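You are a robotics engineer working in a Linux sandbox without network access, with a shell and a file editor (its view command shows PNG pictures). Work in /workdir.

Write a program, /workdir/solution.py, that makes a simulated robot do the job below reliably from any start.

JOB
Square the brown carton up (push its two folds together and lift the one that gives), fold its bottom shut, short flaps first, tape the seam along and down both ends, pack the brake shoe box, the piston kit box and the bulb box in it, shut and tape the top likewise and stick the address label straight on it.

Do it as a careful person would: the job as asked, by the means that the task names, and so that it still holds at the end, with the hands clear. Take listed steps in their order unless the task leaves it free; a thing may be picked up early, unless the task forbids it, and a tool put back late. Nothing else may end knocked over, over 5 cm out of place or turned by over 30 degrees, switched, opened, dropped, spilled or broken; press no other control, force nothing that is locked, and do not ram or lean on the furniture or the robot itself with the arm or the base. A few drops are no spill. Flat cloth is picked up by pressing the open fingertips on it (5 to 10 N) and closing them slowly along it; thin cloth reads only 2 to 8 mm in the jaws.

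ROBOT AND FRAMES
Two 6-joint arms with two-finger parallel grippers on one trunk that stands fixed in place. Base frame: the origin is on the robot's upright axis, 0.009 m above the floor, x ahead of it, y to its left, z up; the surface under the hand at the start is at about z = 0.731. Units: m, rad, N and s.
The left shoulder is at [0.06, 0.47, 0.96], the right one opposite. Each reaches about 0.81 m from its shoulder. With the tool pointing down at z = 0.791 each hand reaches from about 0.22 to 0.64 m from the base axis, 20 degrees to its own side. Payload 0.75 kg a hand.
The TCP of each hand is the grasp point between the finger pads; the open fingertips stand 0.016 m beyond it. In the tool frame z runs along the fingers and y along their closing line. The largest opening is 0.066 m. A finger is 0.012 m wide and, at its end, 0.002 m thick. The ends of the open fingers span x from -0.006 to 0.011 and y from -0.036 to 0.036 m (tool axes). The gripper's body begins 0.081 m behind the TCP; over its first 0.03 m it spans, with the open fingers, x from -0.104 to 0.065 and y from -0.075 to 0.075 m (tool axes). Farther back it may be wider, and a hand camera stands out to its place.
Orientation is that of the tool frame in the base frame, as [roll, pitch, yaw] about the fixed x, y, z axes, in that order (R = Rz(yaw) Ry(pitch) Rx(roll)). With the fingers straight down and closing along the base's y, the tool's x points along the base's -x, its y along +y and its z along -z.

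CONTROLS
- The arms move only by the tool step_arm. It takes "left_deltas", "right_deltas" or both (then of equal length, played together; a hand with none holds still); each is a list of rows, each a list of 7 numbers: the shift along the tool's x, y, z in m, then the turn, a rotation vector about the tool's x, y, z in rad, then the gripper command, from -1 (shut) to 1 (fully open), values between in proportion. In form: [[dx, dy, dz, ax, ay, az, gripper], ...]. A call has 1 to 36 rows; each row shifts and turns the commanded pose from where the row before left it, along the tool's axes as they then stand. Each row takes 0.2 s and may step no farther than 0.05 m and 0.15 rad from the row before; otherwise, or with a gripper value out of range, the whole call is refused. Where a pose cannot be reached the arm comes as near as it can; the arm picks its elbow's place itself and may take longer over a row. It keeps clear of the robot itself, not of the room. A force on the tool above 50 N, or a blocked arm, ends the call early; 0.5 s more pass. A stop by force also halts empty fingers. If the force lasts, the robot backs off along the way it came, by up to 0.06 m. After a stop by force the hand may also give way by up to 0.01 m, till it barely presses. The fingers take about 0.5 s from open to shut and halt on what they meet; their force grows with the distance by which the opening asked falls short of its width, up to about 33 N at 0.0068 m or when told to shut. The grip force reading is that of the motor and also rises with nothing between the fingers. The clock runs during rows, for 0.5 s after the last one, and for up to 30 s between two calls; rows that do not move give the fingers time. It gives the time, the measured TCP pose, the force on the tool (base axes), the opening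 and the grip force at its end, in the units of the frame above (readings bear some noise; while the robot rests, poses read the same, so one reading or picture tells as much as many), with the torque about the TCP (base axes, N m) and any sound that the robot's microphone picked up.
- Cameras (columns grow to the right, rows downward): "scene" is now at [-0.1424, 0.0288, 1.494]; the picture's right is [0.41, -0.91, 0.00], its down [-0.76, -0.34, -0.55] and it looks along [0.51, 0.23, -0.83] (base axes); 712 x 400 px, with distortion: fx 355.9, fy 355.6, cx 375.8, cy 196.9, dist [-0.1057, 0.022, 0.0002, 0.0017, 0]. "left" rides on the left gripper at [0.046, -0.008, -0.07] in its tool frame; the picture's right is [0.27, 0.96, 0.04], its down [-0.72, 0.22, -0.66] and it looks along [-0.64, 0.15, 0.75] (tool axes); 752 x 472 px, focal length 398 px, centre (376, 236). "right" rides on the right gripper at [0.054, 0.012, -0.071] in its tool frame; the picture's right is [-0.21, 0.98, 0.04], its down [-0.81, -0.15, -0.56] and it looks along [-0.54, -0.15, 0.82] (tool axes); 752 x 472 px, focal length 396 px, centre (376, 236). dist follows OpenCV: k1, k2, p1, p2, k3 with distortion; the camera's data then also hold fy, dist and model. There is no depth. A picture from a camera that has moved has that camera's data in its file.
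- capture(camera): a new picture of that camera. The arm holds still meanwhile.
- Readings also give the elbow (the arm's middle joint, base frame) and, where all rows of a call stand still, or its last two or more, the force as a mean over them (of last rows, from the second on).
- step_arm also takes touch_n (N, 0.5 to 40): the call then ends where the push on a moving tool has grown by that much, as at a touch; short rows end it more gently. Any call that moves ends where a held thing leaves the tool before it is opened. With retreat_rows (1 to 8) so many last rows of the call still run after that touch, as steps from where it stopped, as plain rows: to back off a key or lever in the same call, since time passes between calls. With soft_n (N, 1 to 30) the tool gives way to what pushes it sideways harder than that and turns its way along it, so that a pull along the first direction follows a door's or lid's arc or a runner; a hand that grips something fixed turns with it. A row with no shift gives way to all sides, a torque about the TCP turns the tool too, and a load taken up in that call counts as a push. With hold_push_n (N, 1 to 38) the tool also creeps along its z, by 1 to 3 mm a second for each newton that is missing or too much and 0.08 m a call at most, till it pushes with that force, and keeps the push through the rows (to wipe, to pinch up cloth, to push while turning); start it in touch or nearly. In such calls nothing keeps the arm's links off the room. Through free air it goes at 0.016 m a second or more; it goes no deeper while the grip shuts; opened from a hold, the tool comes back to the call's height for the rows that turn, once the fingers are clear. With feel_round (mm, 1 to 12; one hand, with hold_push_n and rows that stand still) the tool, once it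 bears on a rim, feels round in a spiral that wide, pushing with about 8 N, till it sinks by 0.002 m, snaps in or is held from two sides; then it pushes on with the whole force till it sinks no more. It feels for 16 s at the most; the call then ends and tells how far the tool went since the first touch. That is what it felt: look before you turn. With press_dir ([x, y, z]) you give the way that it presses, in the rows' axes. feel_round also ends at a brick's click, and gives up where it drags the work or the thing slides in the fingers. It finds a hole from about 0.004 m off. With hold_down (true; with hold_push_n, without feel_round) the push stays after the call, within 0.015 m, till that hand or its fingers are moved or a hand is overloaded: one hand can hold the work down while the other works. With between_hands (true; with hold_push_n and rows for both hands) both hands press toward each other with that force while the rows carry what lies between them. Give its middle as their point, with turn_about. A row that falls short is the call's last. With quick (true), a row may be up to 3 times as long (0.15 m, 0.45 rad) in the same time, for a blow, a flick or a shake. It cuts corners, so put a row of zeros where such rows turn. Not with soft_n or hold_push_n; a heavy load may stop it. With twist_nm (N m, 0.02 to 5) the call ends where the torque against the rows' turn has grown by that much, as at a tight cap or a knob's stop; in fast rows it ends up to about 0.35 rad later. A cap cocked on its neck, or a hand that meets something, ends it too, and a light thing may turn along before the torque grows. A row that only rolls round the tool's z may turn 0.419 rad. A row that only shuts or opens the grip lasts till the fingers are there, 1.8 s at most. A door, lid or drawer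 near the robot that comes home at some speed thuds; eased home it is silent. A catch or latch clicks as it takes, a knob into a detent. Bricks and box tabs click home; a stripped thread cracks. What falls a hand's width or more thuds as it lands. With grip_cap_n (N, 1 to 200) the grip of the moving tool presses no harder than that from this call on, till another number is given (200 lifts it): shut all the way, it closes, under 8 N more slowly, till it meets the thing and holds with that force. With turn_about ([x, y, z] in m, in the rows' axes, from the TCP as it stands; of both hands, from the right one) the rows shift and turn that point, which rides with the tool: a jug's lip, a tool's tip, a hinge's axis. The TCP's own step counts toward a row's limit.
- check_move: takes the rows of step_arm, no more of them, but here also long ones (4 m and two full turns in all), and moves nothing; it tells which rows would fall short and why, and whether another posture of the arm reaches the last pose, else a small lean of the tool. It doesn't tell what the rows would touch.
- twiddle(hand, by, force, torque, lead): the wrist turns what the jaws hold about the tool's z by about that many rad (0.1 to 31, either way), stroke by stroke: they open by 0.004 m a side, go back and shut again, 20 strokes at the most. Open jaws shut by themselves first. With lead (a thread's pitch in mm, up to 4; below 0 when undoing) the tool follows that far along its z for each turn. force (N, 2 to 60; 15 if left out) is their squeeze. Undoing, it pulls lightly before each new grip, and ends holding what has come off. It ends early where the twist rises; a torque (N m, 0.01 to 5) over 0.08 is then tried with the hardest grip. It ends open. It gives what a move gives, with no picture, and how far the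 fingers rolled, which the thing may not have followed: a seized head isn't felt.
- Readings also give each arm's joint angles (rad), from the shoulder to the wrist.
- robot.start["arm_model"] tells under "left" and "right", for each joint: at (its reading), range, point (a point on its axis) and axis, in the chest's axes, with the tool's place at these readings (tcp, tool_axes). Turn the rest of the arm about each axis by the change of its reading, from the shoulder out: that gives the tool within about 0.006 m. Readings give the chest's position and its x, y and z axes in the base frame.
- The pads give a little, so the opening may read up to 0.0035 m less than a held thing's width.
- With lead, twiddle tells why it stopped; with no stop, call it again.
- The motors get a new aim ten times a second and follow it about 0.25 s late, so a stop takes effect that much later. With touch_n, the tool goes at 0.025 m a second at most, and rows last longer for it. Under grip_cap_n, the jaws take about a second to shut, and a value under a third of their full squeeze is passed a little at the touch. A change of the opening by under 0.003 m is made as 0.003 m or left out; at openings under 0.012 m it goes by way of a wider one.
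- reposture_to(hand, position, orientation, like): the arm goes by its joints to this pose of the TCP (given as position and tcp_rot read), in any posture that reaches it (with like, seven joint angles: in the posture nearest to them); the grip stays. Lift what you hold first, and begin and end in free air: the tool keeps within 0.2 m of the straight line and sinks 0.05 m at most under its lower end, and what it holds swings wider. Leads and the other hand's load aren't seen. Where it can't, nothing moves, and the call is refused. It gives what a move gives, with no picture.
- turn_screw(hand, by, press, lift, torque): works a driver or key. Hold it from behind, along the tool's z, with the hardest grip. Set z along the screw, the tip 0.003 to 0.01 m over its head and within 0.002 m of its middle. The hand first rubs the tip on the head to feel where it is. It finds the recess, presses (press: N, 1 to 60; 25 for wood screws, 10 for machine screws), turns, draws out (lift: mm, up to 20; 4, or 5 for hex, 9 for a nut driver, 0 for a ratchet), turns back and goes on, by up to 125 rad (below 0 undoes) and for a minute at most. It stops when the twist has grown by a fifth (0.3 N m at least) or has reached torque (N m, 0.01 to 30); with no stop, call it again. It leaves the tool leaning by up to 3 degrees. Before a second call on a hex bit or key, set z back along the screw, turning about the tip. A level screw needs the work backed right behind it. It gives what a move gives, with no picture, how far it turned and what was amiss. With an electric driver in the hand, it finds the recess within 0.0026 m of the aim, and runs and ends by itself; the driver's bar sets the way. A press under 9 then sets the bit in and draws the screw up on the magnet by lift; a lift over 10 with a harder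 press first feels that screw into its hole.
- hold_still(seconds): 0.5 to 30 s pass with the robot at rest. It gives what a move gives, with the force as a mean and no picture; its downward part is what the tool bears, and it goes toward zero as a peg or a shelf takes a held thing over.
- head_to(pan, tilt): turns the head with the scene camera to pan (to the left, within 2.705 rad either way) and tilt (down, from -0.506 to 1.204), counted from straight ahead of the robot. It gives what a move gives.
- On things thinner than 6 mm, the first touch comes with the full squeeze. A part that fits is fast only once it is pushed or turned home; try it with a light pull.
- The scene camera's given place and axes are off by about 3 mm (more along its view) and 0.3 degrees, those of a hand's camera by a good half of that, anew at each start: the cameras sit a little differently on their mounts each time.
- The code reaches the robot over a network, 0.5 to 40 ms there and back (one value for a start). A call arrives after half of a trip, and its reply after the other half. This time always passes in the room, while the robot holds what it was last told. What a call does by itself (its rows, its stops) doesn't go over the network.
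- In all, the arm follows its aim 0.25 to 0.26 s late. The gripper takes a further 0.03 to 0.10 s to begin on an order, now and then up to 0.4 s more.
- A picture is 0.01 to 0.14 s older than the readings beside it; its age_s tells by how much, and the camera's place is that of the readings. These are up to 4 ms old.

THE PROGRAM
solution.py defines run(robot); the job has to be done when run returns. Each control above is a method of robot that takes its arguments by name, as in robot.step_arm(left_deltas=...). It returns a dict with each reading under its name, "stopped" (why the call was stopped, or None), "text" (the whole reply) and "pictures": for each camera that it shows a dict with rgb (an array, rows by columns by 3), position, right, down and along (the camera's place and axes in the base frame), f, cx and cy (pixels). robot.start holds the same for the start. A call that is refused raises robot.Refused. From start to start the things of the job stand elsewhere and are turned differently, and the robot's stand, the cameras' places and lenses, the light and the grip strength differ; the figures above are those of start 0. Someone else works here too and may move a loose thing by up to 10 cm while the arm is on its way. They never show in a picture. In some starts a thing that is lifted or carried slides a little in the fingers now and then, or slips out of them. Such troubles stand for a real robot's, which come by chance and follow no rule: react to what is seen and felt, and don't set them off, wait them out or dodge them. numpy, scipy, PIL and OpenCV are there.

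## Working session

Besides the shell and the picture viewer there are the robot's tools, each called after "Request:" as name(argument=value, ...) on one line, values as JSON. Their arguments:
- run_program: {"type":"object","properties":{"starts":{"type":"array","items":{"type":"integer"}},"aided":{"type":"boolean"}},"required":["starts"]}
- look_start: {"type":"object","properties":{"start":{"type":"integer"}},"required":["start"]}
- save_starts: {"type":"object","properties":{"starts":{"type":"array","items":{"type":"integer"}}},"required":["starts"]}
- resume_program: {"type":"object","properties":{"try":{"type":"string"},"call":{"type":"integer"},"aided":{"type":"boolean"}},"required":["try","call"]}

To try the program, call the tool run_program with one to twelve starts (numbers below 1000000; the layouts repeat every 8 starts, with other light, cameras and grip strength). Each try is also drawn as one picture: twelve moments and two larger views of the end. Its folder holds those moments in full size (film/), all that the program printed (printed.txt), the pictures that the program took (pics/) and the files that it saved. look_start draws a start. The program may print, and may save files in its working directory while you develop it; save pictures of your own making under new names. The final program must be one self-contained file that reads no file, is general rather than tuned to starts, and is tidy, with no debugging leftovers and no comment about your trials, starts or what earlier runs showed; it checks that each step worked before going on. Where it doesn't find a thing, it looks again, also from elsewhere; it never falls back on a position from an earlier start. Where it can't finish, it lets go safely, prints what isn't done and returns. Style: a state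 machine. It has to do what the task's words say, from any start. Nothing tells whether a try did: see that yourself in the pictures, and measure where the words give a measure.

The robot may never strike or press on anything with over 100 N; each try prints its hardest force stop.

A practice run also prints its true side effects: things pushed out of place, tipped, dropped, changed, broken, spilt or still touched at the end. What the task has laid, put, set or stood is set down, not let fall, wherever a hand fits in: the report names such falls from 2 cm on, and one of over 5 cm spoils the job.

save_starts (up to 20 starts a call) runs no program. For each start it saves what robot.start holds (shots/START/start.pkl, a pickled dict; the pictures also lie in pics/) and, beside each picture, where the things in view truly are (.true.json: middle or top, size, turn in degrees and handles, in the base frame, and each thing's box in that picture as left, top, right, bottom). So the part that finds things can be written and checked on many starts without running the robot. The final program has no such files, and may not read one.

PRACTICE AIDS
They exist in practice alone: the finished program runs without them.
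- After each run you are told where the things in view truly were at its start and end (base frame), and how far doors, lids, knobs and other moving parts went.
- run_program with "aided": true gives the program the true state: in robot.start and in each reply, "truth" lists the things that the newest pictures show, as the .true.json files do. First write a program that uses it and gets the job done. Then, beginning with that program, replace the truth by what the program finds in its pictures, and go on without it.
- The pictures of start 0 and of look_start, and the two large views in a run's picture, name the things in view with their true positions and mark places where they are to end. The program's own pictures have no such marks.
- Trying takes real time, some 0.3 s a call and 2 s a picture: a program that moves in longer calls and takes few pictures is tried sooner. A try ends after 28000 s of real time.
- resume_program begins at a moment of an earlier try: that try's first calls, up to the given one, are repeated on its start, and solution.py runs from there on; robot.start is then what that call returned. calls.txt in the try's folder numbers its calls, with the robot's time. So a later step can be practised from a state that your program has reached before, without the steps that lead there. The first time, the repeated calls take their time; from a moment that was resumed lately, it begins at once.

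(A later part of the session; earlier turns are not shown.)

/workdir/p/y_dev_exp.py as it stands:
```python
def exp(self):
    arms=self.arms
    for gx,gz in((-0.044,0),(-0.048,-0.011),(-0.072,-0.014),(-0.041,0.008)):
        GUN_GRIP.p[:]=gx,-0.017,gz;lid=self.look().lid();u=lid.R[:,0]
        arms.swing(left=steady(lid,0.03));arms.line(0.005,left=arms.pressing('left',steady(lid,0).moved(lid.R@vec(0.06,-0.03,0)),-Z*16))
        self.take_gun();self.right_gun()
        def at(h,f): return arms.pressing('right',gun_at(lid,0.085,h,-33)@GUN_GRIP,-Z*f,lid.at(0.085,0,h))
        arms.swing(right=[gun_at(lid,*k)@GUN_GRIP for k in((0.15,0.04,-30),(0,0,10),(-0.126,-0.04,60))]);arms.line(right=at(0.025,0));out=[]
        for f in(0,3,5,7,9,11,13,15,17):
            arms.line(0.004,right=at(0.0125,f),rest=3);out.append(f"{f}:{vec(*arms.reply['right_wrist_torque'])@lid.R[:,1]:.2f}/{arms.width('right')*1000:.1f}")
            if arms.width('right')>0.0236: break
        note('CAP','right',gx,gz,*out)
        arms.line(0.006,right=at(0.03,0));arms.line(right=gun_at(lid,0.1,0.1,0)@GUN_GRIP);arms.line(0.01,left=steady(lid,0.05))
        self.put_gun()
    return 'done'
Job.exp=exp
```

```bash
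cd /workdir && sed -n 381,759p p/d_job.py
```

```text
        self.eyes.confirm(carton)
        arms.line(**push(0, 0, 0.012))
        arms.line(0.004, **push(0, 1.5))
        for a, b in zip(stops, stops[1:]):
            arms.sweep(lambda s: push(a + (b - a) * s, 2.5) if b > a else push(a + (b - a) * s, 0, 0.012 * s), 11)
            note(b)  #D
            require(max(norm(arms.lag(hand)) for hand in HANDS) < 0.024, 'a short flap is jammed')
        arms.line(**push(30, 0, 0.06))
        arms.swing(**PARK)
        self.carton = carton.folded(0, 65, 0, 65)
        self.look()  #D
        return 'fold_far'

    def fold_far(self):
        arms, carton = self.arms, self.look()
        lid, start = carton.lid(), carton.flap_deg(FAR)
        u, w = carton.R[:, 0], carton.R[:, 1]

        def hold(up):
            return fingertips(lid.at(-0.052 - 0.15 * min(up, 0.06), 0.012, up - 0.016), turn(u, rad(14)) @ axes(dipped(-u, 67), -w), WIDE, y=0.035)

        def roll(a, b):
            arms.sweep(lambda s: {'left': pinch(carton, 'left', FAR, a + (b - a) * s)}, 1 + int(abs(b - a) / 4))

        grip = pinch(carton, 'left', FAR, start, 0.04)
        arms.swing(left=[grip.back(0.08).moved(Z * 0.03), grip, pinch(carton, 'left', FAR, 80)], right=hold(0.14))
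        arms.line(left=grip.back(0.05))
        arms.line(left=grip, right=hold(0.06 if start < 25 else 0.14))
        require(0.002 < arms.jaws('left', 0, 15) < 0.007, 'the jaws have missed the far flap')
        if start < 25:
            arms.line(0.005, right=hold(0))
        note('held')  #D
        roll(start, 44)
        note('44')  #D
        arms.line(0.01, right=hold(0.14))
        roll(44, 78)
        note('78')  #D
        arms.swing(right=PARK['right'])
        roll(78, 60)
        self.carton = carton.folded(carton.flap_deg(NEAR), 87, 58, 87)
        return 'fold_near'

    def fold_near(self):
        """A finger's back bears down on the flap's edge, so that the carton neither slides nor tips; then the far flap is let go."""
        arms, carton = self.arms, self.look()
        u, w = carton.R[:, 0], carton.R[:, 1]

        def push(angle_deg, share=0.0, off=0.0):
            R = axes(dipped(w, np.interp(angle_deg, [0, 25, 90], [0, 21, 33])), -u)
            force = w * np.interp(angle_deg, [0, 25], [2, 0]) - Z * np.interp(angle_deg, [20, 45, 90], [7, 5.5, 5])
            return arms.pressing('right', on_edge(carton.flap(NEAR, rad(angle_deg)), R).moved(Z * off), force * share)

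        arms.swing(right=[push(0, 0, 0.05), push(45), push(90)])
        arms.line(right=push(0, 0, 0.012))
        arms.line(0.004, right=push(0, 1))
        note('on')  #D
        for a in (0, 45):
            arms.sweep(lambda s: {'right': push(a + 45 * s, 1)}, 14)
            note(a + 45, 'scene', I_(1000 * (arms.pose('right').p - push(a + 45).p) @ carton.R))  #D
            require(norm(arms.pose('right').p - push(a + 45).p) < 0.016, 'the near flap is jammed')
        arms.sweep(lambda s: {'right': push(90 - 45 * s, 0, 0.015 * s)}, 9)
        arms.line(right=push(30, 0, 0.05))
        held, crease = arms.goal('left'), carton.flap(FAR, 0).p
        arms.sweep(lambda s: {'left': nudge(vec(0, 0, 0, *u * rad(-22 * s)), crease) @ held}, 6)
        arms.jaws('left', 0.03)
        arms.line(left=arms.goal('left').back(0.07))
        arms.line(left=arms.goal('left').moved(Z * 0.06))
        self.carton = carton.folded(*CREASED)
        return 'hold_flaps'

    def hold_flaps(self):
        """Both long flaps are pressed shut at once; the left hand then spreads its fingers over the seam, which frees the right."""
        arms, carton = self.arms, self.look()

        def push(s, force, off=0.0):
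            angles = np.interp(s, [0, 0.9], [CREASED[NEAR] - 4, 90]), np.interp(s, [0, 1], [CREASED[FAR] - 4, 90])
            poses = on_near_flap(carton, angles[0], off), on_far_flap(carton, angles[1], off)
            return {hand: arms.pressing(hand, pose, carton.flap(side, rad(angle)).R[:, 1] * force)
                    for hand, side, angle, pose in zip(HANDS[::-1], (NEAR, FAR), angles, poses)}

        arms.swing(**{hand: [push(0, 0, 0.012)[hand].back(0.06), push(1, 0)[hand]] for hand in HANDS})
        arms.line(**push(0, 0, 0.012))
        arms.line(0.005, **push(0, 1))
        arms.sweep(lambda s: push(s, 1.5 + 3.5 * s), 13)
        arms.line(0.004, right=push(1, 9)['right'])
        note('shut', 'scene', *[I_(1000 * (arms.pose(hand).p - push(1, 0)[hand].p) @ carton.R) for hand in HANDS])  #D
        require(all(self.rests_on(*item) for item in push(1, 0).items()), 'the long flaps have not come down on the short ones')
        self.carton = carton.folded(90, 90, 90, 90)
        require(self.look().near(carton, 0.015, 7), 'the carton has slid away under the hands')
        carton = self.carton
        spread = on_far_flap(carton, 90, 0, 0.052, 0)
        arms.sweep(lambda s: {'left': arms.pressing('left', on_far_flap(carton, 90, 0, spread.gap * s), -Z * 5)}, 8)
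        note('open', 'scene', I_(1000 * (arms.pose('left').p - on_far_flap(carton, 90, 0, 0.052).p) @ carton.R))  #D
        arms.line(0.004, left=arms.pressing('left', spread, -Z * 14))
        note('pressed', 'scene', I_(1000 * (arms.pose('left').p - spread.p) @ carton.R))  #D
        require(self.rests_on('left', spread), 'the long flaps are not held shut')
        arms.line(0.01, right=arms.pose('right').back(0.05).moved(carton.R[:, 0] * 0.02))
        arms.swing(right=arms.aim['right'] - vec(0.6, 0.1, 0, 0, 0, 0))
        arms.swing(right=PARK['right'])
        return 'take_gun'

    def take_gun(self):
        arms, gun = self.arms, self.eyes.follow(self.gun)
        arms.swing(right=gun_grip(gun, 0.034).back(0.2))
        arms.line(right=gun_grip(gun).back(0.09))
        grip = gun_grip(self.eyes.confirm(gun, 'right'))
        arms.line(right=grip.back(0.05))
        arms.line(0.01, right=grip, rest=2)
        note('around', None)  #D
        require(0.018 < arms.jaws('right', 0) < 0.025, 'the jaws have missed the handle of the tape gun')
        self.gun = Gun((grip @ GUN_GRIP.inverse()).p, grip.R @ GUN_GRIP.R)
        self.gun_place = self.gun_place or self.gun
        arms.load['right'] = (GUN_GRIP.inverse().at(*GUN_BALANCE), GUN_WEIGHT)
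        arms.sweep(lambda s: {'right': gun_raised(self.gun, s)}, 22)
        require(arms.width('right') > 0.018, 'the tape gun has slipped out')
        return 'right_gun'

    def swing_gun(self, *poses):
        """Takes the gun to the first of the poses; it is turned high up, since it may hang low."""
        target = best_posture('right', list(poses))
        for roll in (self.arms.aim['right'][5], target[5]):
            self.arms.swing(right=vec(*GUN_ALOFT, roll))
        self.arms.swing(right=list(poses))

    def right_gun(self):
        """Its weight may have swivelled the gun in the jaws: the hand turns back while the gun's side rests against the carton."""
        arms, carton = self.arms, self.look()
        beside = Pose(carton.at(LENGTH / 2 + CARD + GUN_THICKNESS / 2, -0.02, 0), turn(Z, np.pi / 2) @ carton.R)

        def right(droop_deg, off=0.0, up=0.0):
            gun = gun_at(beside, 0, up, 10).moved(carton.R[:, 0] * off)
            return gun @ swivel(-rad(droop_deg)) @ GUN_GRIP

        self.swing_gun(right(MOST_DROOP_DEG, 0.07, 0.04), right(0))
        arms.line(0.01, right=right(MOST_DROOP_DEG, 0.005))
        note('beside', 'right')  #D
        arms.sweep(lambda s: {'right': right(MOST_DROOP_DEG * (1 - s))}, 16, rest=3)
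        note('righted', 'right')  #D
        arms.line(right=right(0, 0.015, 0.01))
        arms.line(right=right(0, 0.02, 0.1))
        for bend in (1, -1):
            arms.swing(right=GUN_HANGING * (1, 1, 1, 1, bend, 1))
        return 'tape'

    def tape(self):
        """Rolls up the right end, along the seam and down the left end, and tips the gun onto its blade to cut."""
        arms, carton = self.arms, self.look()
        lid, u = carton.lid(), carton.R[:, 0]
        end, top = LENGTH / 2 + CARD + ROLLER_RADIUS, ROLLER_RADIUS
        bias, now = np.zeros(2), [end + 0.03, 0.03, -30, 0, 0]
        arms.swing(right=[gun_at(lid, *key) @ GUN_GRIP for key in (now[:3], (end, -0.04, -58), (0, 0, 10), (-end, -0.04, 60))])
        held = arms.pose('right') @ GUN_GRIP.inverse()
        found, share = refine(self.eyes.view(), HeldGun(held.p, held.R))
        seen(HeldGun(held.p, held.R), found, share)  #D
        require(share > 0.25 and abs(found.shape) < rad(12), 'the tape gun does not hang straight in the jaws')

        def at(along, height, lean_deg, push_u, push_z):
            along, height = vec(along, height) + bias
            return {'right': arms.pressing('right', gun_at(lid, along, height, lean_deg) @ GUN_GRIP, u * push_u + Z * push_z, lid.at(along, 0, height))}

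        def roll(*key, step=0.005, rest=1, feel=None):
            count = 1 + int(max(norm(np.subtract(key, now)[:2]) / step, abs(key[2] - now[2]) / 3))
            arms.sweep(lambda s: at(*mix(now, key, s)), count, rest)
            now[:] = key
            roller = lid.R.T @ ((arms.pose('right') @ GUN_GRIP.inverse()).at(*GUN_ROLLER) - lid.p)
            TAPE.append(f"{I_([key[0]*1000, key[1]*1000])}>{I_(roller * 1000 - vec(key[0], 0, key[1]) * 1000)}{'!' * (arms.width('right') > 0.0226)}{''.join(w[0] for w in ' '.join(SPY.snd).split())}"); SPY.snd = []  #D
            if feel is not None:
                bias[feel] = roller[2 * feel] - key[feel]
                require(abs(bias[feel]) < 0.02, 'the roller does not find the carton')

        roll(end + 0.015, -0.041, -58, 0, 0, step=0.015)
        for height in (-0.041, -0.038, -0.022, -0.003):
            roll(end, height, -58, -4.5, 0, rest=3, feel=0)
        roll(end + 0.002, top + 0.008, -45, 0, 0)
        bias[0] /= 2
        for along in (0.101, 0.086):
            roll(along + 0.002, top + 0.008, 5, 0, 0)
            roll(along, top, 5, 0, -6, rest=3, feel=1)
        roll(0.07, top, 5, 0, -6, feel=1)
        arms.line(0.01, left=arms.pose('left').moved(Z * 0.04 - u * 0.01))
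        arms.swing(left=steady(lid, 0.03))
        arms.line(0.005, left=arms.pressing('left', steady(lid, 0), -Z * 16))
        note('hold')  #D
        roll(0, top, 10, 0, -6, feel=1)
        roll(-0.06, top, 25, 0, -6, feel=1)
        roll(-0.105, top, 40, 0, -5, feel=1)
        bias[0] = 0.002
        roll(-end - 0.006, top - 0.002, 52, 0, -1)
        roll(-end - 0.006, -0.012, 62, 0, 0)
        for height, lean_deg in ((-0.012, 62), (-0.015, 62), (-0.034, 62), (-0.054, 59)):
            roll(-end, height, lean_deg, 3.8, 0, rest=3, feel=0)
        note('end')  #D
        roll(-end, -0.053, 30, 3, 0, rest=3)
        roll(-end - 0.025, -0.05, 25, 0, 0)
        roll(-end - 0.04, 0.06, 15, 0, 0, step=0.012)
        roll(0.1, 0.1, 0, 0, 0, step=0.02)
        arms.line(0.01, left=steady(lid, 0.05))
        return 'put_gun'

    def put_gun(self):
        arms, self.gun = self.arms, self.gun_place
        arms.swing(left=PARK['left'])
        self.swing_gun(gun_raised(self.gun, 1))
        arms.sweep(lambda s: {'right': gun_raised(self.gun, 1 - s)}, 22, rest=2)
        arms.jaws('right', 0.034)
        self.gun_place = None
        arms.line(right=gun_grip(self.gun).back(0.2))
        arms.swing(right=PARK['right'])
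        return 'check_tape'

    def check_tape(self):
        arms, lid = self.arms, self.look().lid()
        on_top = tape_runs(self.eyes.view(), lid.at(-0.102, 0, 0), lid.at(0.102, 0, 0), lid.R[:, 1])
        edges = {hand: lid.at(SIDE[hand] * (LENGTH / 2 + CARD), 0, 0) for hand in HANDS}
        arms.swing(**{hand: viewing(hand, edges[hand] - Z * 0.03, aside_deg, 38, 0, 0.22) for hand, aside_deg in zip(HANDS, (0, 50))})
        on_ends = [tape_runs(self.eyes.view(hand), edge - Z * 0.01, edge - Z * 0.032, lid.R[:, 1]) for hand, edge in edges.items()]
        arms.swing(**PARK)
        require(on_top and all(on_ends), 'the tape does not run along the whole seam and down both ends')
        self.steps_done += 1
        return 'take_label' if self.upright else 'tip_over'

    def tip_over(self):
        self.carry(REST_PLACE, (60, 12, 12, 0), (-30, 12, 12, 0.03),
                   lambda carton: clamp(carton.at(0, -0.036, -0.026), heading(carton.R[:, 0]), 80, (12, 12), 0.01).items())
        return 'set_upright'

    def set_upright(self):
        def needs(carton):
            carton = replace(carton, R=carton.R * (1, -1, -1))
            return [('left', box_slot(carton, -1, self.boxes[0], height)) for height in (0.075, CROSSING)]

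        self.carry(PACK_PLACE, (80, 12, 12, 0.036), (-10, 13, 13, 0.026), needs)
        self.carton = Carton(self.carton.p, self.carton.R * (1, -1, -1), vec(np.pi - self.carton.shape[0], 0, 0, 0, 0, np.pi / 2))
        self.upright = True
        return 'pick_box'

    def pick_box(self):
        """Takes the nearest box; one that cannot be taken as it must be held in the carton is first brought closer."""
        if not self.boxes:
            self.steps_done = 3
            return 'shift'
        arms, carton = self.arms, self.look()
        self.boxes = sorted((self.eyes.follow(box, masks=carton.solids()) for box in self.boxes), key=lambda box: box.p[0])
        box = self.boxes[0]
        blocks = self.blocks(but=box) + carton.blocks()
        direct = [(way, lean, *box.hold) for lean in range(0, 7 if box.size[1] > 0.048 else 13, 2) for way in (1, -1)]
        by_end = [(way, lean, box.size[0] - 0.022, 0.013, dip) for lean in range(0, 29, 2) for dip in (65, 80, 55, 45) for way in (1, -1)]
        grips = {manner: box_grip(box, *manner) for manner in direct + by_end}
        manner = max(grips, key=lambda key: min(0.001, room('left', grips[key], blocks), spare_reach('left', grips[key].back(0.1)) - 0.006))
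        log('room', room('left', box_grip(box, *manner), blocks), manner)  #D
        arms.swing(left=[grips[manner].back(0.1) @ nudge(vec(0, 0, 0, 0, rad(11), 0), -Z * HAND), grips[manner]])
        box = self.boxes[0] = self.eyes.confirm(box, 'left', 0.02)
        grip = box_grip(box, *manner)
        arms.line(left=grip.back(0.05))
        arms.line(0.01, left=grip, rest=2)
        note('around', None)  #D
        require(abs(arms.jaws('left', 0, 8.5) - box.size[1]) < 0.009, f'the jaws have missed the {box.name}')
        self.taken_at = grip
        note('grip', 'left')  #D
        if manner not in direct:
            return 'fetch_box'
        arms.line(0.008, left=arms.goal('left').back(0.03).moved(Z * 0.04))
        note('lifted', 'left')  #D
        return 'place_box'

    def fetch_box(self):
        """Slides the held box to the nearest free spot at which it can be taken for packing."""
        arms, box, grip = self.arms, self.boxes[0], self.arms.goal('left')
        blocks = self.blocks(but=box) + self.carton.blocks()

        def merit(change):
            way = [box.varied(change * s).solids()[0] for s in (0.2, 0.4, 0.6, 0.8, 1)]
            moved = box.varied(change)
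            margins = [min(distance(hull, block), distance(block, hull)) for hull in way for block in blocks]
            margins += [room('left', box_grip(moved, 1, 0, *box.hold), blocks), (moved.p - self.table.p) @ self.table.R[:, 0] - 0.05]
            return min(*margins, 0.01) - 0.01 * norm(change * (1, 1, 1, 0.1))

        change = max((vec(x, y, 0, 0) for x in np.arange(-0.24, 0.01, 0.03) for y in np.arange(-0.06, 0.13, 0.03)), key=merit)
        log('fetch', change, merit(change))  #D
        arms.line(0.008, left=grip.moved(change[:3] + Z * 0.002))
        arms.jaws('left', WIDE)
        self.boxes[0], self.taken_at = box.varied(change), None
        arms.line(0.01, left=arms.goal('left').back(0.09))
        arms.swing(left=PARK['left'])
        return 'pick_box'

    def place_box(self):
        arms, carton, box = self.arms, self.look(), self.boxes[0]
        slot = (0, -1, 1)[len(self.boxes) - 1]
        outside = box_slot(carton, slot, box, CROSSING).moved(carton.R @ vec(-0.22, 0.05, 0))

        def move(a, b, count, rest=1):
            arms.sweep(lambda s: {'left': box_slot(carton, slot, box, a + (b - a) * s)}, count, rest)

        def check(most_lag):
            require(abs(arms.width('left') - box.size[1]) < 0.009, f'the {box.name} has slipped')
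            require(norm(arms.lag('left')) < most_lag, f'the {box.name} has caught on something')
            self.eyes.confirm(carton)

        arms.swing(left=outside)
        arms.line(left=box_slot(carton, slot, box, CROSSING))
        check(0.014)
        note('over', 'left')  #D
        move(CROSSING, 0.04, 16)
        check(0.014)
        move(0.04, 0, 8, 3)
        check(0.022)
        note('down', 'left')  #D
        arms.jaws('left', arms.width('left') + 0.009)
        self.boxes, self.taken_at = self.boxes[1:], None
        move(0, CROSSING, 18)
        arms.line(left=outside)
        arms.swing(left=PARK['left'])
        return 'pick_box'

    def shift(self):
        """Brings the carton to where both hands can fold and tape it."""
        self.carry(WORK_PLACE if self.upright else STAND_PLACE, *SHIFTING, self.work_needs)
        return self.next_fold()

    def next_fold(self):
        if min(self.carton.flap_deg(LEFT), self.carton.flap_deg(RIGHT)) < 45:
            return 'fold_short' if self.upright else 'true_up'
        return 'fold_far' if self.carton.flap_deg(NEAR) < 30 else 'hold_flaps'

    def check_place(self):
        """After a trouble in folding or taping: the flaps have sprung back, and the carton may have been moved."""
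        self.carton = self.carton.sprung_back()
        return self.next_fold() if self.look().near(self.set_at, 0.025, 12) else 'shift'

    def take_label(self):
        arms, carton = self.arms, self.look()
        self.label = label = self.inspect('left', self.eyes.follow(self.label, masks=carton.solids()))
        along = label.R[:, 0]
        grips = [fingertips(label.at(0.014 - LABEL_LENGTH / 2, 0, 0), axes(dipped(turn(Z, skew) @ along, 18), turn(Z, skew) @ label.R[:, 1] * way), 0.02, x=0)
                 for skew in rad([0, -12, -24]) for way in (1, -1)]
        grip = max(grips, key=lambda grip: min(0.01, *(room('left', grip.back(back), carton.blocks()) for back in (0, 0.06, 0.12))))
        arms.swing(left=[grip.back(0.06).moved(Z * 0.1), grip])
        arms.line(left=grip.back(0.04))
        note('before', 'left')  #D
        arms.line(0.006, left=grip)
        arms.jaws('left', 0)
        self.taken_at = grip = replace(grip, gap=0)
        arms.line(0.006, left=grip.back(0.085).moved(Z * 0.025))
        arms.line(0.01, left=grip.back(0.135).moved(Z * 0.1))
        note('pulled', 'left')  #D
        return 'lay_label'

    def lay_label(self):
        """Sets the label's drooping end on the lid and brings the pinched end down in an arc."""
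        arms, lid = self.arms, self.look().lid()
        u, R = lid.R[:, 0], lid.R @ turn(Y, rad(4)) @ self.label.R.T @ self.taken_at.R

        def left(angle_deg, gap=0.0):
            return fingertips(lid.at(LABEL_LENGTH / 2 - 0.1 * cos(rad(angle_deg)), 0, 0.005 + 0.1 * sin(rad(angle_deg))), R, gap, x=0)

        arms.swing(left=left(35).moved(Z * 0.04))
        note('over', 'left')  #D
        arms.line(0.01, left=left(35).moved(Z * 0.01))
        arms.sweep(lambda s: {'left': left(35 * (1 - s))}, 15)
        arms.jaws('left', 0.008)
        self.taken_at = None
        arms.line(0.004, left=left(0, 0.008).moved(-u * 0.03))
        arms.line(left=left(0, 0.008).moved(-u * 0.08 + Z * 0.08))
        return 'rub_label'

    def rub_label(self):
        arms, lid = self.arms, self.look().lid()
        spots = [fingertips(lid.at(along, 0, 0), axes(dipped(lid.R[:, 0], 50), -Z), 0.04, x=0.009) for along in np.linspace(0.047, -0.047, 6)]
        arms.swing(left=spots[-1].moved(Z * 0.06))
        for spot in spots:
            arms.line(left=spot.moved(Z * 0.012))
            arms.line(0.006, left=arms.pressing('left', spot, -Z * 9), rest=2)
            arms.line(0.01, left=spot.moved(Z * 0.015))
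        arms.line(left=spots[-1].moved(Z * 0.08))
        arms.swing(**PARK)
        return 'done'
```

```bash
cd /workdir && rm p/y_dev_exp.py.bak 2>/dev/null; cp p/y_dev_exp.py old/exp_cap.py
```

```text
(no output)
```

```bash
cd /workdir && cat p/c_eyes.py p/z_dev.py
```

```text
# ---------------------------------------------------------------- eyes

CAMERAS = ('left', 'right', 'scene')
OFFSET_SPREAD = vec(0.008, 0.007, 0.005, 0.04, 0.04, 0.04)
SEAT_SPREAD = vec(0.004, 0.004, 0.001, 0.006, 0.006, 0.001)
MOUNT_SPREAD = np.outer([0.5, 0.5, 1.3], [0.002, 0.002, 0.004, 0.004, 0.004, 0.004])


class View:
    """A picture and the place that it was taken from."""

    def __init__(self, name, picture, arms, mount_error):
        self.name, self.tints = name, {}
        self.rgb = cv2.GaussianBlur(np.asarray(picture['rgb'], np.float32), (0, 0), 0.6)
        self.lens = np.array([[picture['f'], 0, picture['cx'] - 0.5], [0, picture.get('fy', picture['f']), picture['cy'] - 0.5], [0, 0, 1]])
        self.distortion = vec(*picture.get('dist', [0] * 5))
        self.given = Pose(vec(*picture['position']), np.column_stack([picture[axis] for axis in ('right', 'down', 'along')]))
        self.reading = arms.reading(name) if name in HANDS else None
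        self.place(arms, mount_error)
        self.blind = np.zeros(self.rgb.shape[:2], np.uint8)
        for hand in HANDS:
            self.ignore(arms.solids(hand)[:2 if hand == name else None], 17 if name in HANDS else 5)

    def place(self, arms, mount_error):
        name, self.camera = self.name, self.given @ nudge(mount_error)
        if name in HANDS:
            self.camera = arms.seat[name] @ forward(name, self.reading + arms.offset[name]) @ forward(name, self.reading).inverse() @ self.camera

    def project(self, points):
        x, y, z = ((points - self.camera.p) @ self.camera.R).T
        x, y = x / np.maximum(z, 0.002), y / np.maximum(z, 0.002)
        k1, k2, p1, p2, k3 = self.distortion
        r = np.minimum(x * x + y * y, 2.0)
        gain = 1 + r * (k1 + r * (k2 + r * k3)) + 2 * (p1 * y + p2 * x)
        return np.stack([x * gain + p2 * r, y * gain + p1 * r], -1) * self.lens.diagonal()[:2] + self.lens[:2, 2]

    def on_level(self, pixel, z):
        flat = cv2.undistortPoints(vec(*pixel).reshape(1, 1, 2), self.lens, self.distortion).ravel()
        ray = self.camera.R @ vec(*flat, 1)
        return self.camera.p + ray * (z - self.camera.p[2]) / ray[2]

    def cover(self, solids):
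        mask = np.zeros_like(self.blind)
        for corners in solids:
            if np.max((corners - self.camera.p) @ self.camera.R[:, 2]) > 0:
                cv2.fillConvexPoly(mask, cv2.convexHull(np.int32(self.project(corners).clip(-2e4, 2e4).round())), 1)
        return mask

    def ignore(self, solids, margin=5):
        self.blind |= cv2.dilate(self.cover(solids), np.ones((margin, margin)))

    def tint(self, thing):
        """How much of a thing's colour each pixel has, measured against the light around it, with its print filled in."""
        if thing.name not in self.tints:
            tint = np.float32(self.rgb @ thing.colour) / (cv2.blur(self.rgb.sum(2), (thing.surround, thing.surround)) + 30)
            span = 1 + 2 * int(thing.print_size * self.lens[0, 0] / norm(thing.p - self.camera.p) / 2)
            self.tints[thing.name] = cv2.morphologyEx(tint, cv2.MORPH_CLOSE, cv2.getStructuringElement(cv2.MORPH_ELLIPSE, (span, span)))
        return self.tints[thing.name]

    def outline(self, solids):
        """Spots on the solids' outline, as weights of their corners, with the outward normals in the picture."""
        corners = np.vstack(solids)
        weights, normals, hulls = [np.zeros((0, len(corners)))], [np.zeros((0, 2))], []
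        for own in np.split(np.eye(len(corners)), np.cumsum([len(part) for part in solids])[:-1]):
            if np.min((own @ corners - self.camera.p) @ self.camera.R[:, 2]) < 0.01:
                continue
            own = own[cv2.convexHull(np.float32(self.project(own @ corners)), returnPoints=False).ravel()]
            pixels, sides = self.project(own @ corners), []
            for a, b, start, step in zip(own, np.roll(own, -1, 0), pixels, np.roll(pixels, -1, 0) - pixels):
                normal, count = vec(step[1], -step[0]) / (norm(step) + 1e-9), min(30, round(norm(step) / 3))
                sides.append([*normal, normal @ start])
                weights.append(a + np.outer(np.arange(0.5, count) / max(count, 1), b - a))
                normals.append(np.tile(normal, (count, 1)))
            hulls.append(np.array(sides))
        weights, normals = np.vstack(weights), np.vstack(normals)
        pixels = self.project(weights @ corners)
        free = sample(self.blind, pixels, order=0, cval=1) == 0
        for sides in hulls:
            for out in (0.4, 2.5):
                free &= np.max((pixels + normals * out) @ sides[:, :2].T - sides[:, 2], axis=1) > 0
        return weights[free], normals[free]

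    def edges(self, thing, reach):
        """Pairs spots on a thing's outline with the pixels within reach at which its colour ends."""
        solids = thing.solids()
        weights, normals = self.outline(solids)
        pixels, steps = self.project(weights @ np.vstack(solids)), np.arange(-reach - 3, reach + 3.1, 0.5)
        lines = pixels[:, None] + normals[:, None] * steps[:, None]
        drop = -gaussian_filter1d(sample(self.tint(thing), lines, order=1, mode='nearest'), 2, order=1, mode='nearest')
        hidden = maximum_filter1d(sample(self.blind, lines, order=0, cval=1), 9) > 0
        peak = (drop >= maximum_filter1d(drop, 3)) & (drop > 0.005) & ~hidden & (np.abs(steps) <= reach)
        merit = peak * (np.minimum(drop, 0.016) + 0.2 * drop) * (1 - 0.4 * (steps / reach) ** 2)
        rows = np.flatnonzero(peak.any(1))
        best = merit[rows].argmax(1)
        before, top, after = (drop[rows, best + i] for i in (-1, 0, 1))
        out = steps[best] + 0.25 * (before - after) / (before - 2 * top + after - 1e-9)
        return Edges(self, weights[rows], normals[rows], pixels[rows] + normals[rows] * out[:, None], len(pixels))


@dataclass
class Edges:
    view: View
    weights: np.ndarray
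    normals: np.ndarray
    pixels: np.ndarray
    sought: int

    def misfit(self, corners):
        return np.sum((self.view.project(self.weights @ corners) - self.pixels) * self.normals, axis=1)


def sample(image, pixels, **options):
    return map_coordinates(image, [pixels[..., 1], pixels[..., 0]], **options)


def solve(misfit, x, scale):
    """Figures of unit spread that leave the least misfit, where strays well beyond scale count for little."""
    start = misfit(x)
    slope = np.column_stack([misfit(x + step) - start for step in np.eye(len(x)) * 1e-3]) * 1e3
    step = np.zeros(len(x))
    for _ in range(12):
        weighted = slope.T / (scale ** 2 + (start + slope @ step) ** 2)
        step = -np.linalg.solve(weighted @ slope + np.eye(len(x)), weighted @ start + x)
    return x + step


def search(view, thing, turns_deg, radius):
    """The thing moved to where, within a radius, its shape stands out best in its colour."""
    seen = np.float32(1 - view.blind)
    tint = np.clip(view.tint(thing), 0, 0.16) * seen
    zone = cv2.erode(view.cover([solid(Pose(thing.p, np.eye(3)), 0, (2 * radius, 2 * radius, 0), DRUM)]), None)
    best, found = -np.inf, thing
    for angle in rad(turns_deg):
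        turned = thing.varied(vec(0, 0, 0, angle))
        inside = view.cover(turned.solids())
        whole = cv2.dilate(inside, np.ones((11, 11)))
        x, y, width, height = cv2.boundingRect(whole)
        if not width:
            continue
        means = []
        for part, unseen in ((inside, 0), (whole - inside, 0.08)):
            kernel = np.float32(part[y:y + height, x:x + width]) / part.sum()
            total, share = (cv2.filter2D(image, -1, kernel, borderType=cv2.BORDER_CONSTANT) for image in (tint, seen))
            means.append((total + unseen * 0.2 * (1 - share)) / (0.2 + 0.8 * share))
        contrast = np.where(zone, means[0] - means[1], -np.inf)
        row, column = np.unravel_index(contrast.argmax(), contrast.shape)
        if contrast[row, column] > best:
            shift = vec(column - x - width // 2, row - y - height // 2)
            best, found = contrast[row, column], replace(turned, p=view.on_level(view.project(thing.p) + shift, thing.p[2]))
    return found


def refine(view, thing, *more_views):
    """Fits a thing's outline to pictures, and gives the share of the outline that is found there."""
    if isinstance(thing, Box):
        return match(view, thing)
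    basis = np.diag(thing.spread)[np.nonzero(thing.spread)]
    x = np.zeros(len(basis))

    def misfit(values):
        corners = np.vstack(thing.varied(values @ basis).solids())
        return np.concatenate([edges.misfit(corners) for edges in found])

    for close, distant in ((20, 8), (14, 6), (8, 4), (4, 2.5), (2.5, 2.5)):
        found = [each.edges(thing.varied(x @ basis), close if each.name in HANDS else distant) for each in (view, *more_views)]
        x = solve(misfit, x, (close if view.name in HANDS else distant) / 4)
    return thing.varied(x @ basis), np.sum(np.abs(misfit(x)) < 1.25) / max(20, sum(edges.sought for edges in found))


def match(view, box):
    """Fits a box's print to a picture, either way round, and gives how well the two agree."""
    stride = 3 if view.name in HANDS else 1
    window = view.cover([solid(box, Z * 0.02, box.size + (0.06, 0.06, 0))]) > view.blind
    pixels = np.argwhere(window[::stride, ::stride])[:, ::-1] * stride
    if len(pixels) < 200:
        return box, 0.0
    tint = sample(cv2.blur(view.tint(box), (stride, stride)), pixels, order=0)
    tint = np.maximum(tint, np.median(tint))

    def placed(values):
        return replace(box, shape=1.0).varied(np.insert(values, 2, 0) * box.spread)

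    def unlikeness(values):
        picture = np.zeros(len(pixels))
        for shade, corners in placed(values).patches(view.camera.p):
            sides = ConvexHull(view.project(corners), qhull_options='QJ').equations
            picture += shade * np.clip(0.5 - np.max(sides[:, :2] @ pixels.T + sides[:, 2:], axis=0) / (2 + stride), 0, 1)
        picture -= picture.mean()
        return 0.001 * values[3] ** 2 - picture @ tint / (norm(picture) * norm(tint - tint.mean()) + 1e-9)

    starts = [vec(0, 0, angle / box.spread[3], 0) + np.eye(5, 4) - 0.2 for angle in (0, np.pi)]
    best = min((minimize(unlikeness, start[0], method='Nelder-Mead', options={'initial_simplex': start, 'xatol': 0.02}) for start in starts), key=lambda fit: fit.fun)
    return placed(best.x), -best.fun


def locate(view, thing):
    """Seeks a thing on the part of the table around the place where it is thought to be."""
    thing = search(view, thing, range(-thing.turn_deg, thing.turn_deg + 1, 15), 0.29)
    return refine(view, search(view, thing, range(-9, 10, 3), 0.04))


def table_edge(view, middle):
    """A frame on the table's front edge with x inward: the line across which the top's colour ends."""
    def colours(points):
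        pixels = view.project(points.reshape(-1, 3))
        return np.stack([sample(plane, pixels, order=1) for plane in view.rgb.transpose(2, 0, 1)], -1), sample(view.blind, pixels, order=0) == 0

    rgb, seen = colours(middle + np.mgrid[-0.05:0.1:0.01, -0.35:0.35:0.01, 0:1].T)
    top = np.median(rgb[seen], axis=0)
    strip = np.mgrid[-0.0225:0.025:0.005, -0.35:0.3:0.02, 0:1].T.reshape(-1, 3)

    def contrast(frame):
        rgb, seen = colours(solid(frame, 0, 1, strip))
        return np.sum(np.sign(strip[:, 0]) * seen * (np.exp(-(norm(rgb / top - 1, axis=1) / 0.4) ** 2) - 0.5))
    return max((Pose(middle - X * away, turn(Z, angle)) for away in np.arange(0.06, 0.24, 0.005) for angle in rad(range(-30, 31, 2))), key=contrast)


def tape_runs(view, start, end, across):
    """Whether a line is taped all along: the tape is much less blue than the card beside it."""
    points = np.linspace(start, end, 2 + int(norm(end - start) / 0.006))[:, None] + np.linspace(-0.05, 0.05, 21)[:, None] * across
    pixels = view.project(points.reshape(-1, 3))
    red, blue = (sample(view.rgb[..., plane], pixels, order=1).reshape(-1, 21) for plane in (0, 2))
    paleness = blue / (red + 1)
    share = np.median(paleness[:, 8:13], axis=1) / np.median(paleness[:, np.r_[:3, -3:0]])
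    log('  tape', I_(share * 100))  #D
    return np.all(share < 0.85)


class Eyes:
    def __init__(self, robot, arms):
        self.robot, self.arms = robot, arms
        self.mount_error = {camera: np.zeros(6) for camera in CAMERAS}

    def view(self, camera='scene'):
        self.arms.reply = {**self.arms.reply, **self.robot.capture(camera=camera)}
        return View(camera, self.arms.reply['pictures'][camera], self.arms, self.mount_error[camera])

    def face(self, point=None, attempt=0):
        """Turns the head to a point, or straight ahead."""
        self.arms.reply = self.robot.head_to(pan=0.0 if point is None else float(heading(point)), tilt=(0.95, 0.85, 1.05)[attempt % 3])

    def find_carton(self, view):
        carton = Carton(vec(0.42, -0.08, 0.745), np.column_stack([-Y, Z, -X]), rad([2, 0, 0, 0, 0, 0]))
        found, share = locate(view, carton)
        return found.varied(vec(0, 0, 0, 0, *carton.shape - found.shape))

    def follow(self, *guesses, camera='scene', masks=()):
        """The guess that fits best, as it stands now; what is not where it was is sought, also with the head turned."""
        thing = guesses[0]
        for attempt in range(3 if camera == 'scene' else 1):
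            if attempt:
                self.face(thing.p, attempt)
            view = self.view(camera)
            view.ignore(masks, 3)
            fits = [(*refine(view, guess), guess) for guess in guesses]
            if max(fit[1] for fit in fits) < 0.85:
                fits += [(*locate(view, guess), guess) for guess in guesses]
            found, share, _ = max(fits, key=lambda fit: fit[1] - 2 * min(0.06, norm(fit[0].p - fit[2].p)) * (len(guesses) > 1))
            seen(thing, found, share)  #D
            if attempt:
                self.face()
            if share > thing.likeness:
                return found
        raise Trouble(f'the {thing.name} is not to be seen as it should stand')

    def confirm(self, thing, camera='scene', within=0.01):
        """Makes sure, just before a touch, that nobody has moved the thing, and gives it as seen now."""
        found, share = refine(self.view(camera), thing)
        seen(thing, found, share, 'confirm')  #D
        require(share > 0.8 * thing.likeness and norm(found.p - thing.p) < within, f'the {thing.name} has moved')
        return found

    def find_rest(self, carton):
        """The table's front edge, the gun, the label and the boxes; each is masked once it is found."""
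        middle, masks, things = vec(*carton.p[:2], carton.wall(NEAR).p[2] - CARD / 2), carton.solids(), []
        for guess in (Gun(middle + vec(0.03, -0.35, GUN_THICKNESS / 2), np.eye(3)),
                      *[Box(middle + vec(0.05, 0.3, 0), np.eye(3), 1.0, name) for name in BOXES],
                      Label(middle + vec(0.2, 0.33, FEEDER_HEIGHT), np.eye(3))):
            things.append(self.follow(guess, masks=masks))
            masks += things[-1].blocks()
        view = self.view()
        view.ignore([*masks, DECK + Z * 0.05])
        return table_edge(view, middle), things[0], things[-1], things[1:-1]

    def calibrate(self, views, carton):
        """Finds the errors of the arms and cameras and the flat carton's place that explain all the views."""
        arms, found = self.arms, []
        asked = {hand: arms.aim[hand] - arms.offset[hand] for hand in HANDS}
        spread = np.r_[OFFSET_SPREAD, OFFSET_SPREAD, SEAT_SPREAD, SEAT_SPREAD, MOUNT_SPREAD.ravel(), 0.02, 0.02, 0.015, 0.05]

        def assume(values):
            errors = (values * spread)[:-4].reshape(-1, 6)
            arms.offset, self.mount_error = dict(zip(HANDS, errors)), dict(zip(CAMERAS, errors[4:]))
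            arms.seat = {hand: nudge(error, SHOULDER[hand]) for hand, error in zip(HANDS, errors[2:])}
            for view in views:
                view.place(arms, self.mount_error[view.name])
            return carton.varied((values * spread)[-4:])

        def misfits(values):
            corners = np.vstack(assume(values).solids())
            return [edges.misfit(corners) for edges in found]

        x = np.zeros(len(spread))
        for reach in (50, 30, 16, 8, 4, 2):
            moved = assume(x)
            found = [view.edges(moved, reach if view.name in HANDS else min(reach, 8)) for view in views]
            x = solve(lambda values: np.concatenate(misfits(values)), x, reach / 3)
        shares = [np.sum(np.abs(misfit) < 1.5) / max(20, edges.sought) for misfit, edges in zip(misfits(x), found)]
        arms.aim = {hand: asked[hand] + arms.offset[hand] for hand in HANDS}
        return assume(x), shares


import pickle, base64, traceback, time, zlib
np.set_printoptions(precision=4,suppress=True,linewidth=200)
DEVOFF={0:[[0.32,0,-0.45,-0.54,1.11,-2.83],[-1.31,-0.1,-0.1,3.11,0.6,-1.52]],3:[[0.56,-0.14,0.57,-0.97,-1.76,-2.38],[0.9,-0.33,0.94,-0.86,-3.14,3.08]]}
def log(*a):
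    with open('log.txt','a') as f: print(*a,file=f)
I_=lambda v:','.join(str(int(round(x))) for x in v)
class Spy:
    def __init__(s,robot): s.r=robot;s.start=robot.start;s.Refused=robot.Refused;s.n=DEV['call'];s.shots=[];s.T={};s.seen={};s.moved=set();s.saves=[];s.trace=[];s.job=None;s.snd=[]
    def __getattr__(s,name):
        def f(**k):
            r=getattr(s.r,name)(**k);s.n+=1
            if name=='capture':
                a=s.job.arms;p=dict(r['pictures'][k['camera']]);p['rgb']=cv2.imencode('.png',p['rgb'])[1].ravel()
                s.shots.append(dict(cam=k['camera'],tag=s.job.state,pic=p,off=dict(a.offset),seat=plain(a.seat),err=dict(s.job.eyes.mount_error),job=plain({k:v for k,v in s.job.__dict__.items() if k not in('arms','eyes')}),r={k:v for k,v in {**a.reply,**r}.items() if k not in('pictures','truth')},truth=r.get('truth'),n=s.n))
                s.seen={t['name'].replace('brown carton ',''):t for t in r.get('truth') or []};s.T.update(s.seen)
            else:
                s.moved|={h for h in HANDS if h+'_deltas' in k}
                s.trace.append((s.n,s.job.state,{h:(s.job.arms.aim[h]-s.job.arms.offset[h],s.job.arms.command(h),s.job.arms.lead[h],0,h+'_deltas' in k) for h in HANDS},{k:v for k,v in r.items() if k not in('pictures','truth')}))
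                if r.get('stopped'): log('  STOP',s.n,r['stopped'])
                s.snd+=[l[7:] for l in r['text'].split('\n') if l.startswith('heard')]
                ex=[l for l in r['text'].split('\n') if not any(k in l for k in('time_s','_position','tcp_rot','_force','mean force','torque:','gripper_w','joint angles','elbow:','chest','head pan','joints allow','stops so','stopped in','heard'))]
                if ex and name!='check_move': log('  note',s.n,ex)
            return r
        return f
def note(tag='',cam='scene',*more):
    a=SPY.job.arms;T=SPY.seen if cam=='' else {}
    if cam and DEV['pics']: SPY.capture(camera=cam);SPY.shots[-1]['tag']=tag;T=SPY.seen
    log(' ',f'[{len(SPY.shots)-1}]' if cam is not None else '',tag,*[f"{h[0]}({I_(a.pose(h).p*1000)}) lag({I_(a.lag(h)*1000)}) F({I_(a.reply[h+'_force'])}) w{a.width(h)*1000:.0f}" for h in HANDS if h in SPY.moved],'|',
        *['sq%.0f'%(180-t['now'] if 'back' in n else t['now']) for n,t in T.items() if 'wall' in n][:1],*sorted(f"{''.join(w[0] for w in n.split()[1::-1])}{t['now']:.0f}" for n,t in T.items() if 'flap' in n and abs(t['now'])>1.5 and not(SPY.job.upright and 'bottom' in n and t['now']>88)),
        *[f"{n[:3]}({I_(vec(*T[n]['centre'])*1000)}){T[n].get('yaw',0):.0f}/{T[n].get('tilt','')}" for n in DEV['watch'] if n in T],*pivot(T),*SPY.snd,*more);SPY.moved=set();SPY.snd=[]
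def pivot(T):
    a=SPY.job.arms;t=T.get('red tape gun')
    if t and SPY.job.gun_place is not None:
        h=(a.pose('right')@GUN_GRIP.inverse()).R.T@(vec(*t['centre'])-vec(*t['handles'][0]));yield 'droop%.0f'%deg(np.arctan2(-h[2],h[0]))
def seen(g,f,share,*more):
    SPY.shots[-1].update(guess=plain(g),found=plain(f),tag='look '+f.name)
    note(f"look {f.name[:5]}({I_([*f.p*1000,deg(heading(f.R[:,0]))])}) by({I_([*(f.p-g.p)[:2]*1000,deg(wrap(heading(f.R[:,0])-heading(g.R[:,0])))])}) {I_(deg(np.ravel(f.shape)))} {share:.2f}",'',*more)
TAPE=[]
def checkpoint(job):
    if TAPE: log('  roll',*TAPE);TAPE.clear()
    d={k:v for k,v in job.__dict__.items() if k not in('arms','eyes')}
    SPY.saves.append((job.state,SPY.n,pickle.dumps((plain(d),plain({k:v for k,v in job.arms.__dict__.items() if k not in('robot','reply')}),plain({k:v for k,v in job.eyes.__dict__.items() if k not in('robot','arms')}),SPY.T)),{k:v for k,v in job.arms.reply.items() if k!='pictures'}))
    log(f"== {len(SPY.saves)-1} {job.state} call {SPY.n} t={job.arms.reply['time_s']:.0f}")
    if len(SPY.saves)>DEV['count'] or sum(job.troubles.values())>DEV['troubles'] or (len(SPY.saves)>1 and job.state==DEV['stop']): raise KeyboardInterrupt
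def plain(v):
    if hasattr(v,'__dataclass_fields__'): return ('@',type(v).__name__,plain(v.__dict__))
    if isinstance(v,dict): return {k:plain(x) for k,x in v.items()}
    return [plain(x) for x in v] if isinstance(v,list) else v
def rich(v):
    if isinstance(v,tuple) and len(v)==3 and isinstance(v[0],str) and v[0]=='@': return globals()[v[1]](**rich(v[2]))
    if isinstance(v,dict): return {k:rich(x) for k,x in v.items()}
    return [rich(x) for x in v] if isinstance(v,list) else v
def run(robot):
    global SPY
    SPY=Spy(robot);job=SPY.job=Job(SPY)
    if DEV['saved']:
        a,b,c,SPY.T=pickle.loads(base64.b64decode(DEV['saved']));job.__dict__.update(rich(a));job.arms.__dict__.update(rich(b));job.eyes.__dict__.update(rich(c))
    if DEV['state']: job.state=DEV['state']
    job.troubles=Counter()
    try: job.run()
    except KeyboardInterrupt: pass
    except Exception: log(traceback.format_exc()[-700:]);print('EXCEPTION')
    pickle.dump(SPY.shots,open('log.pkl','wb'));pickle.dump((SPY.saves,SPY.trace),open('saves.pkl','wb'))
```

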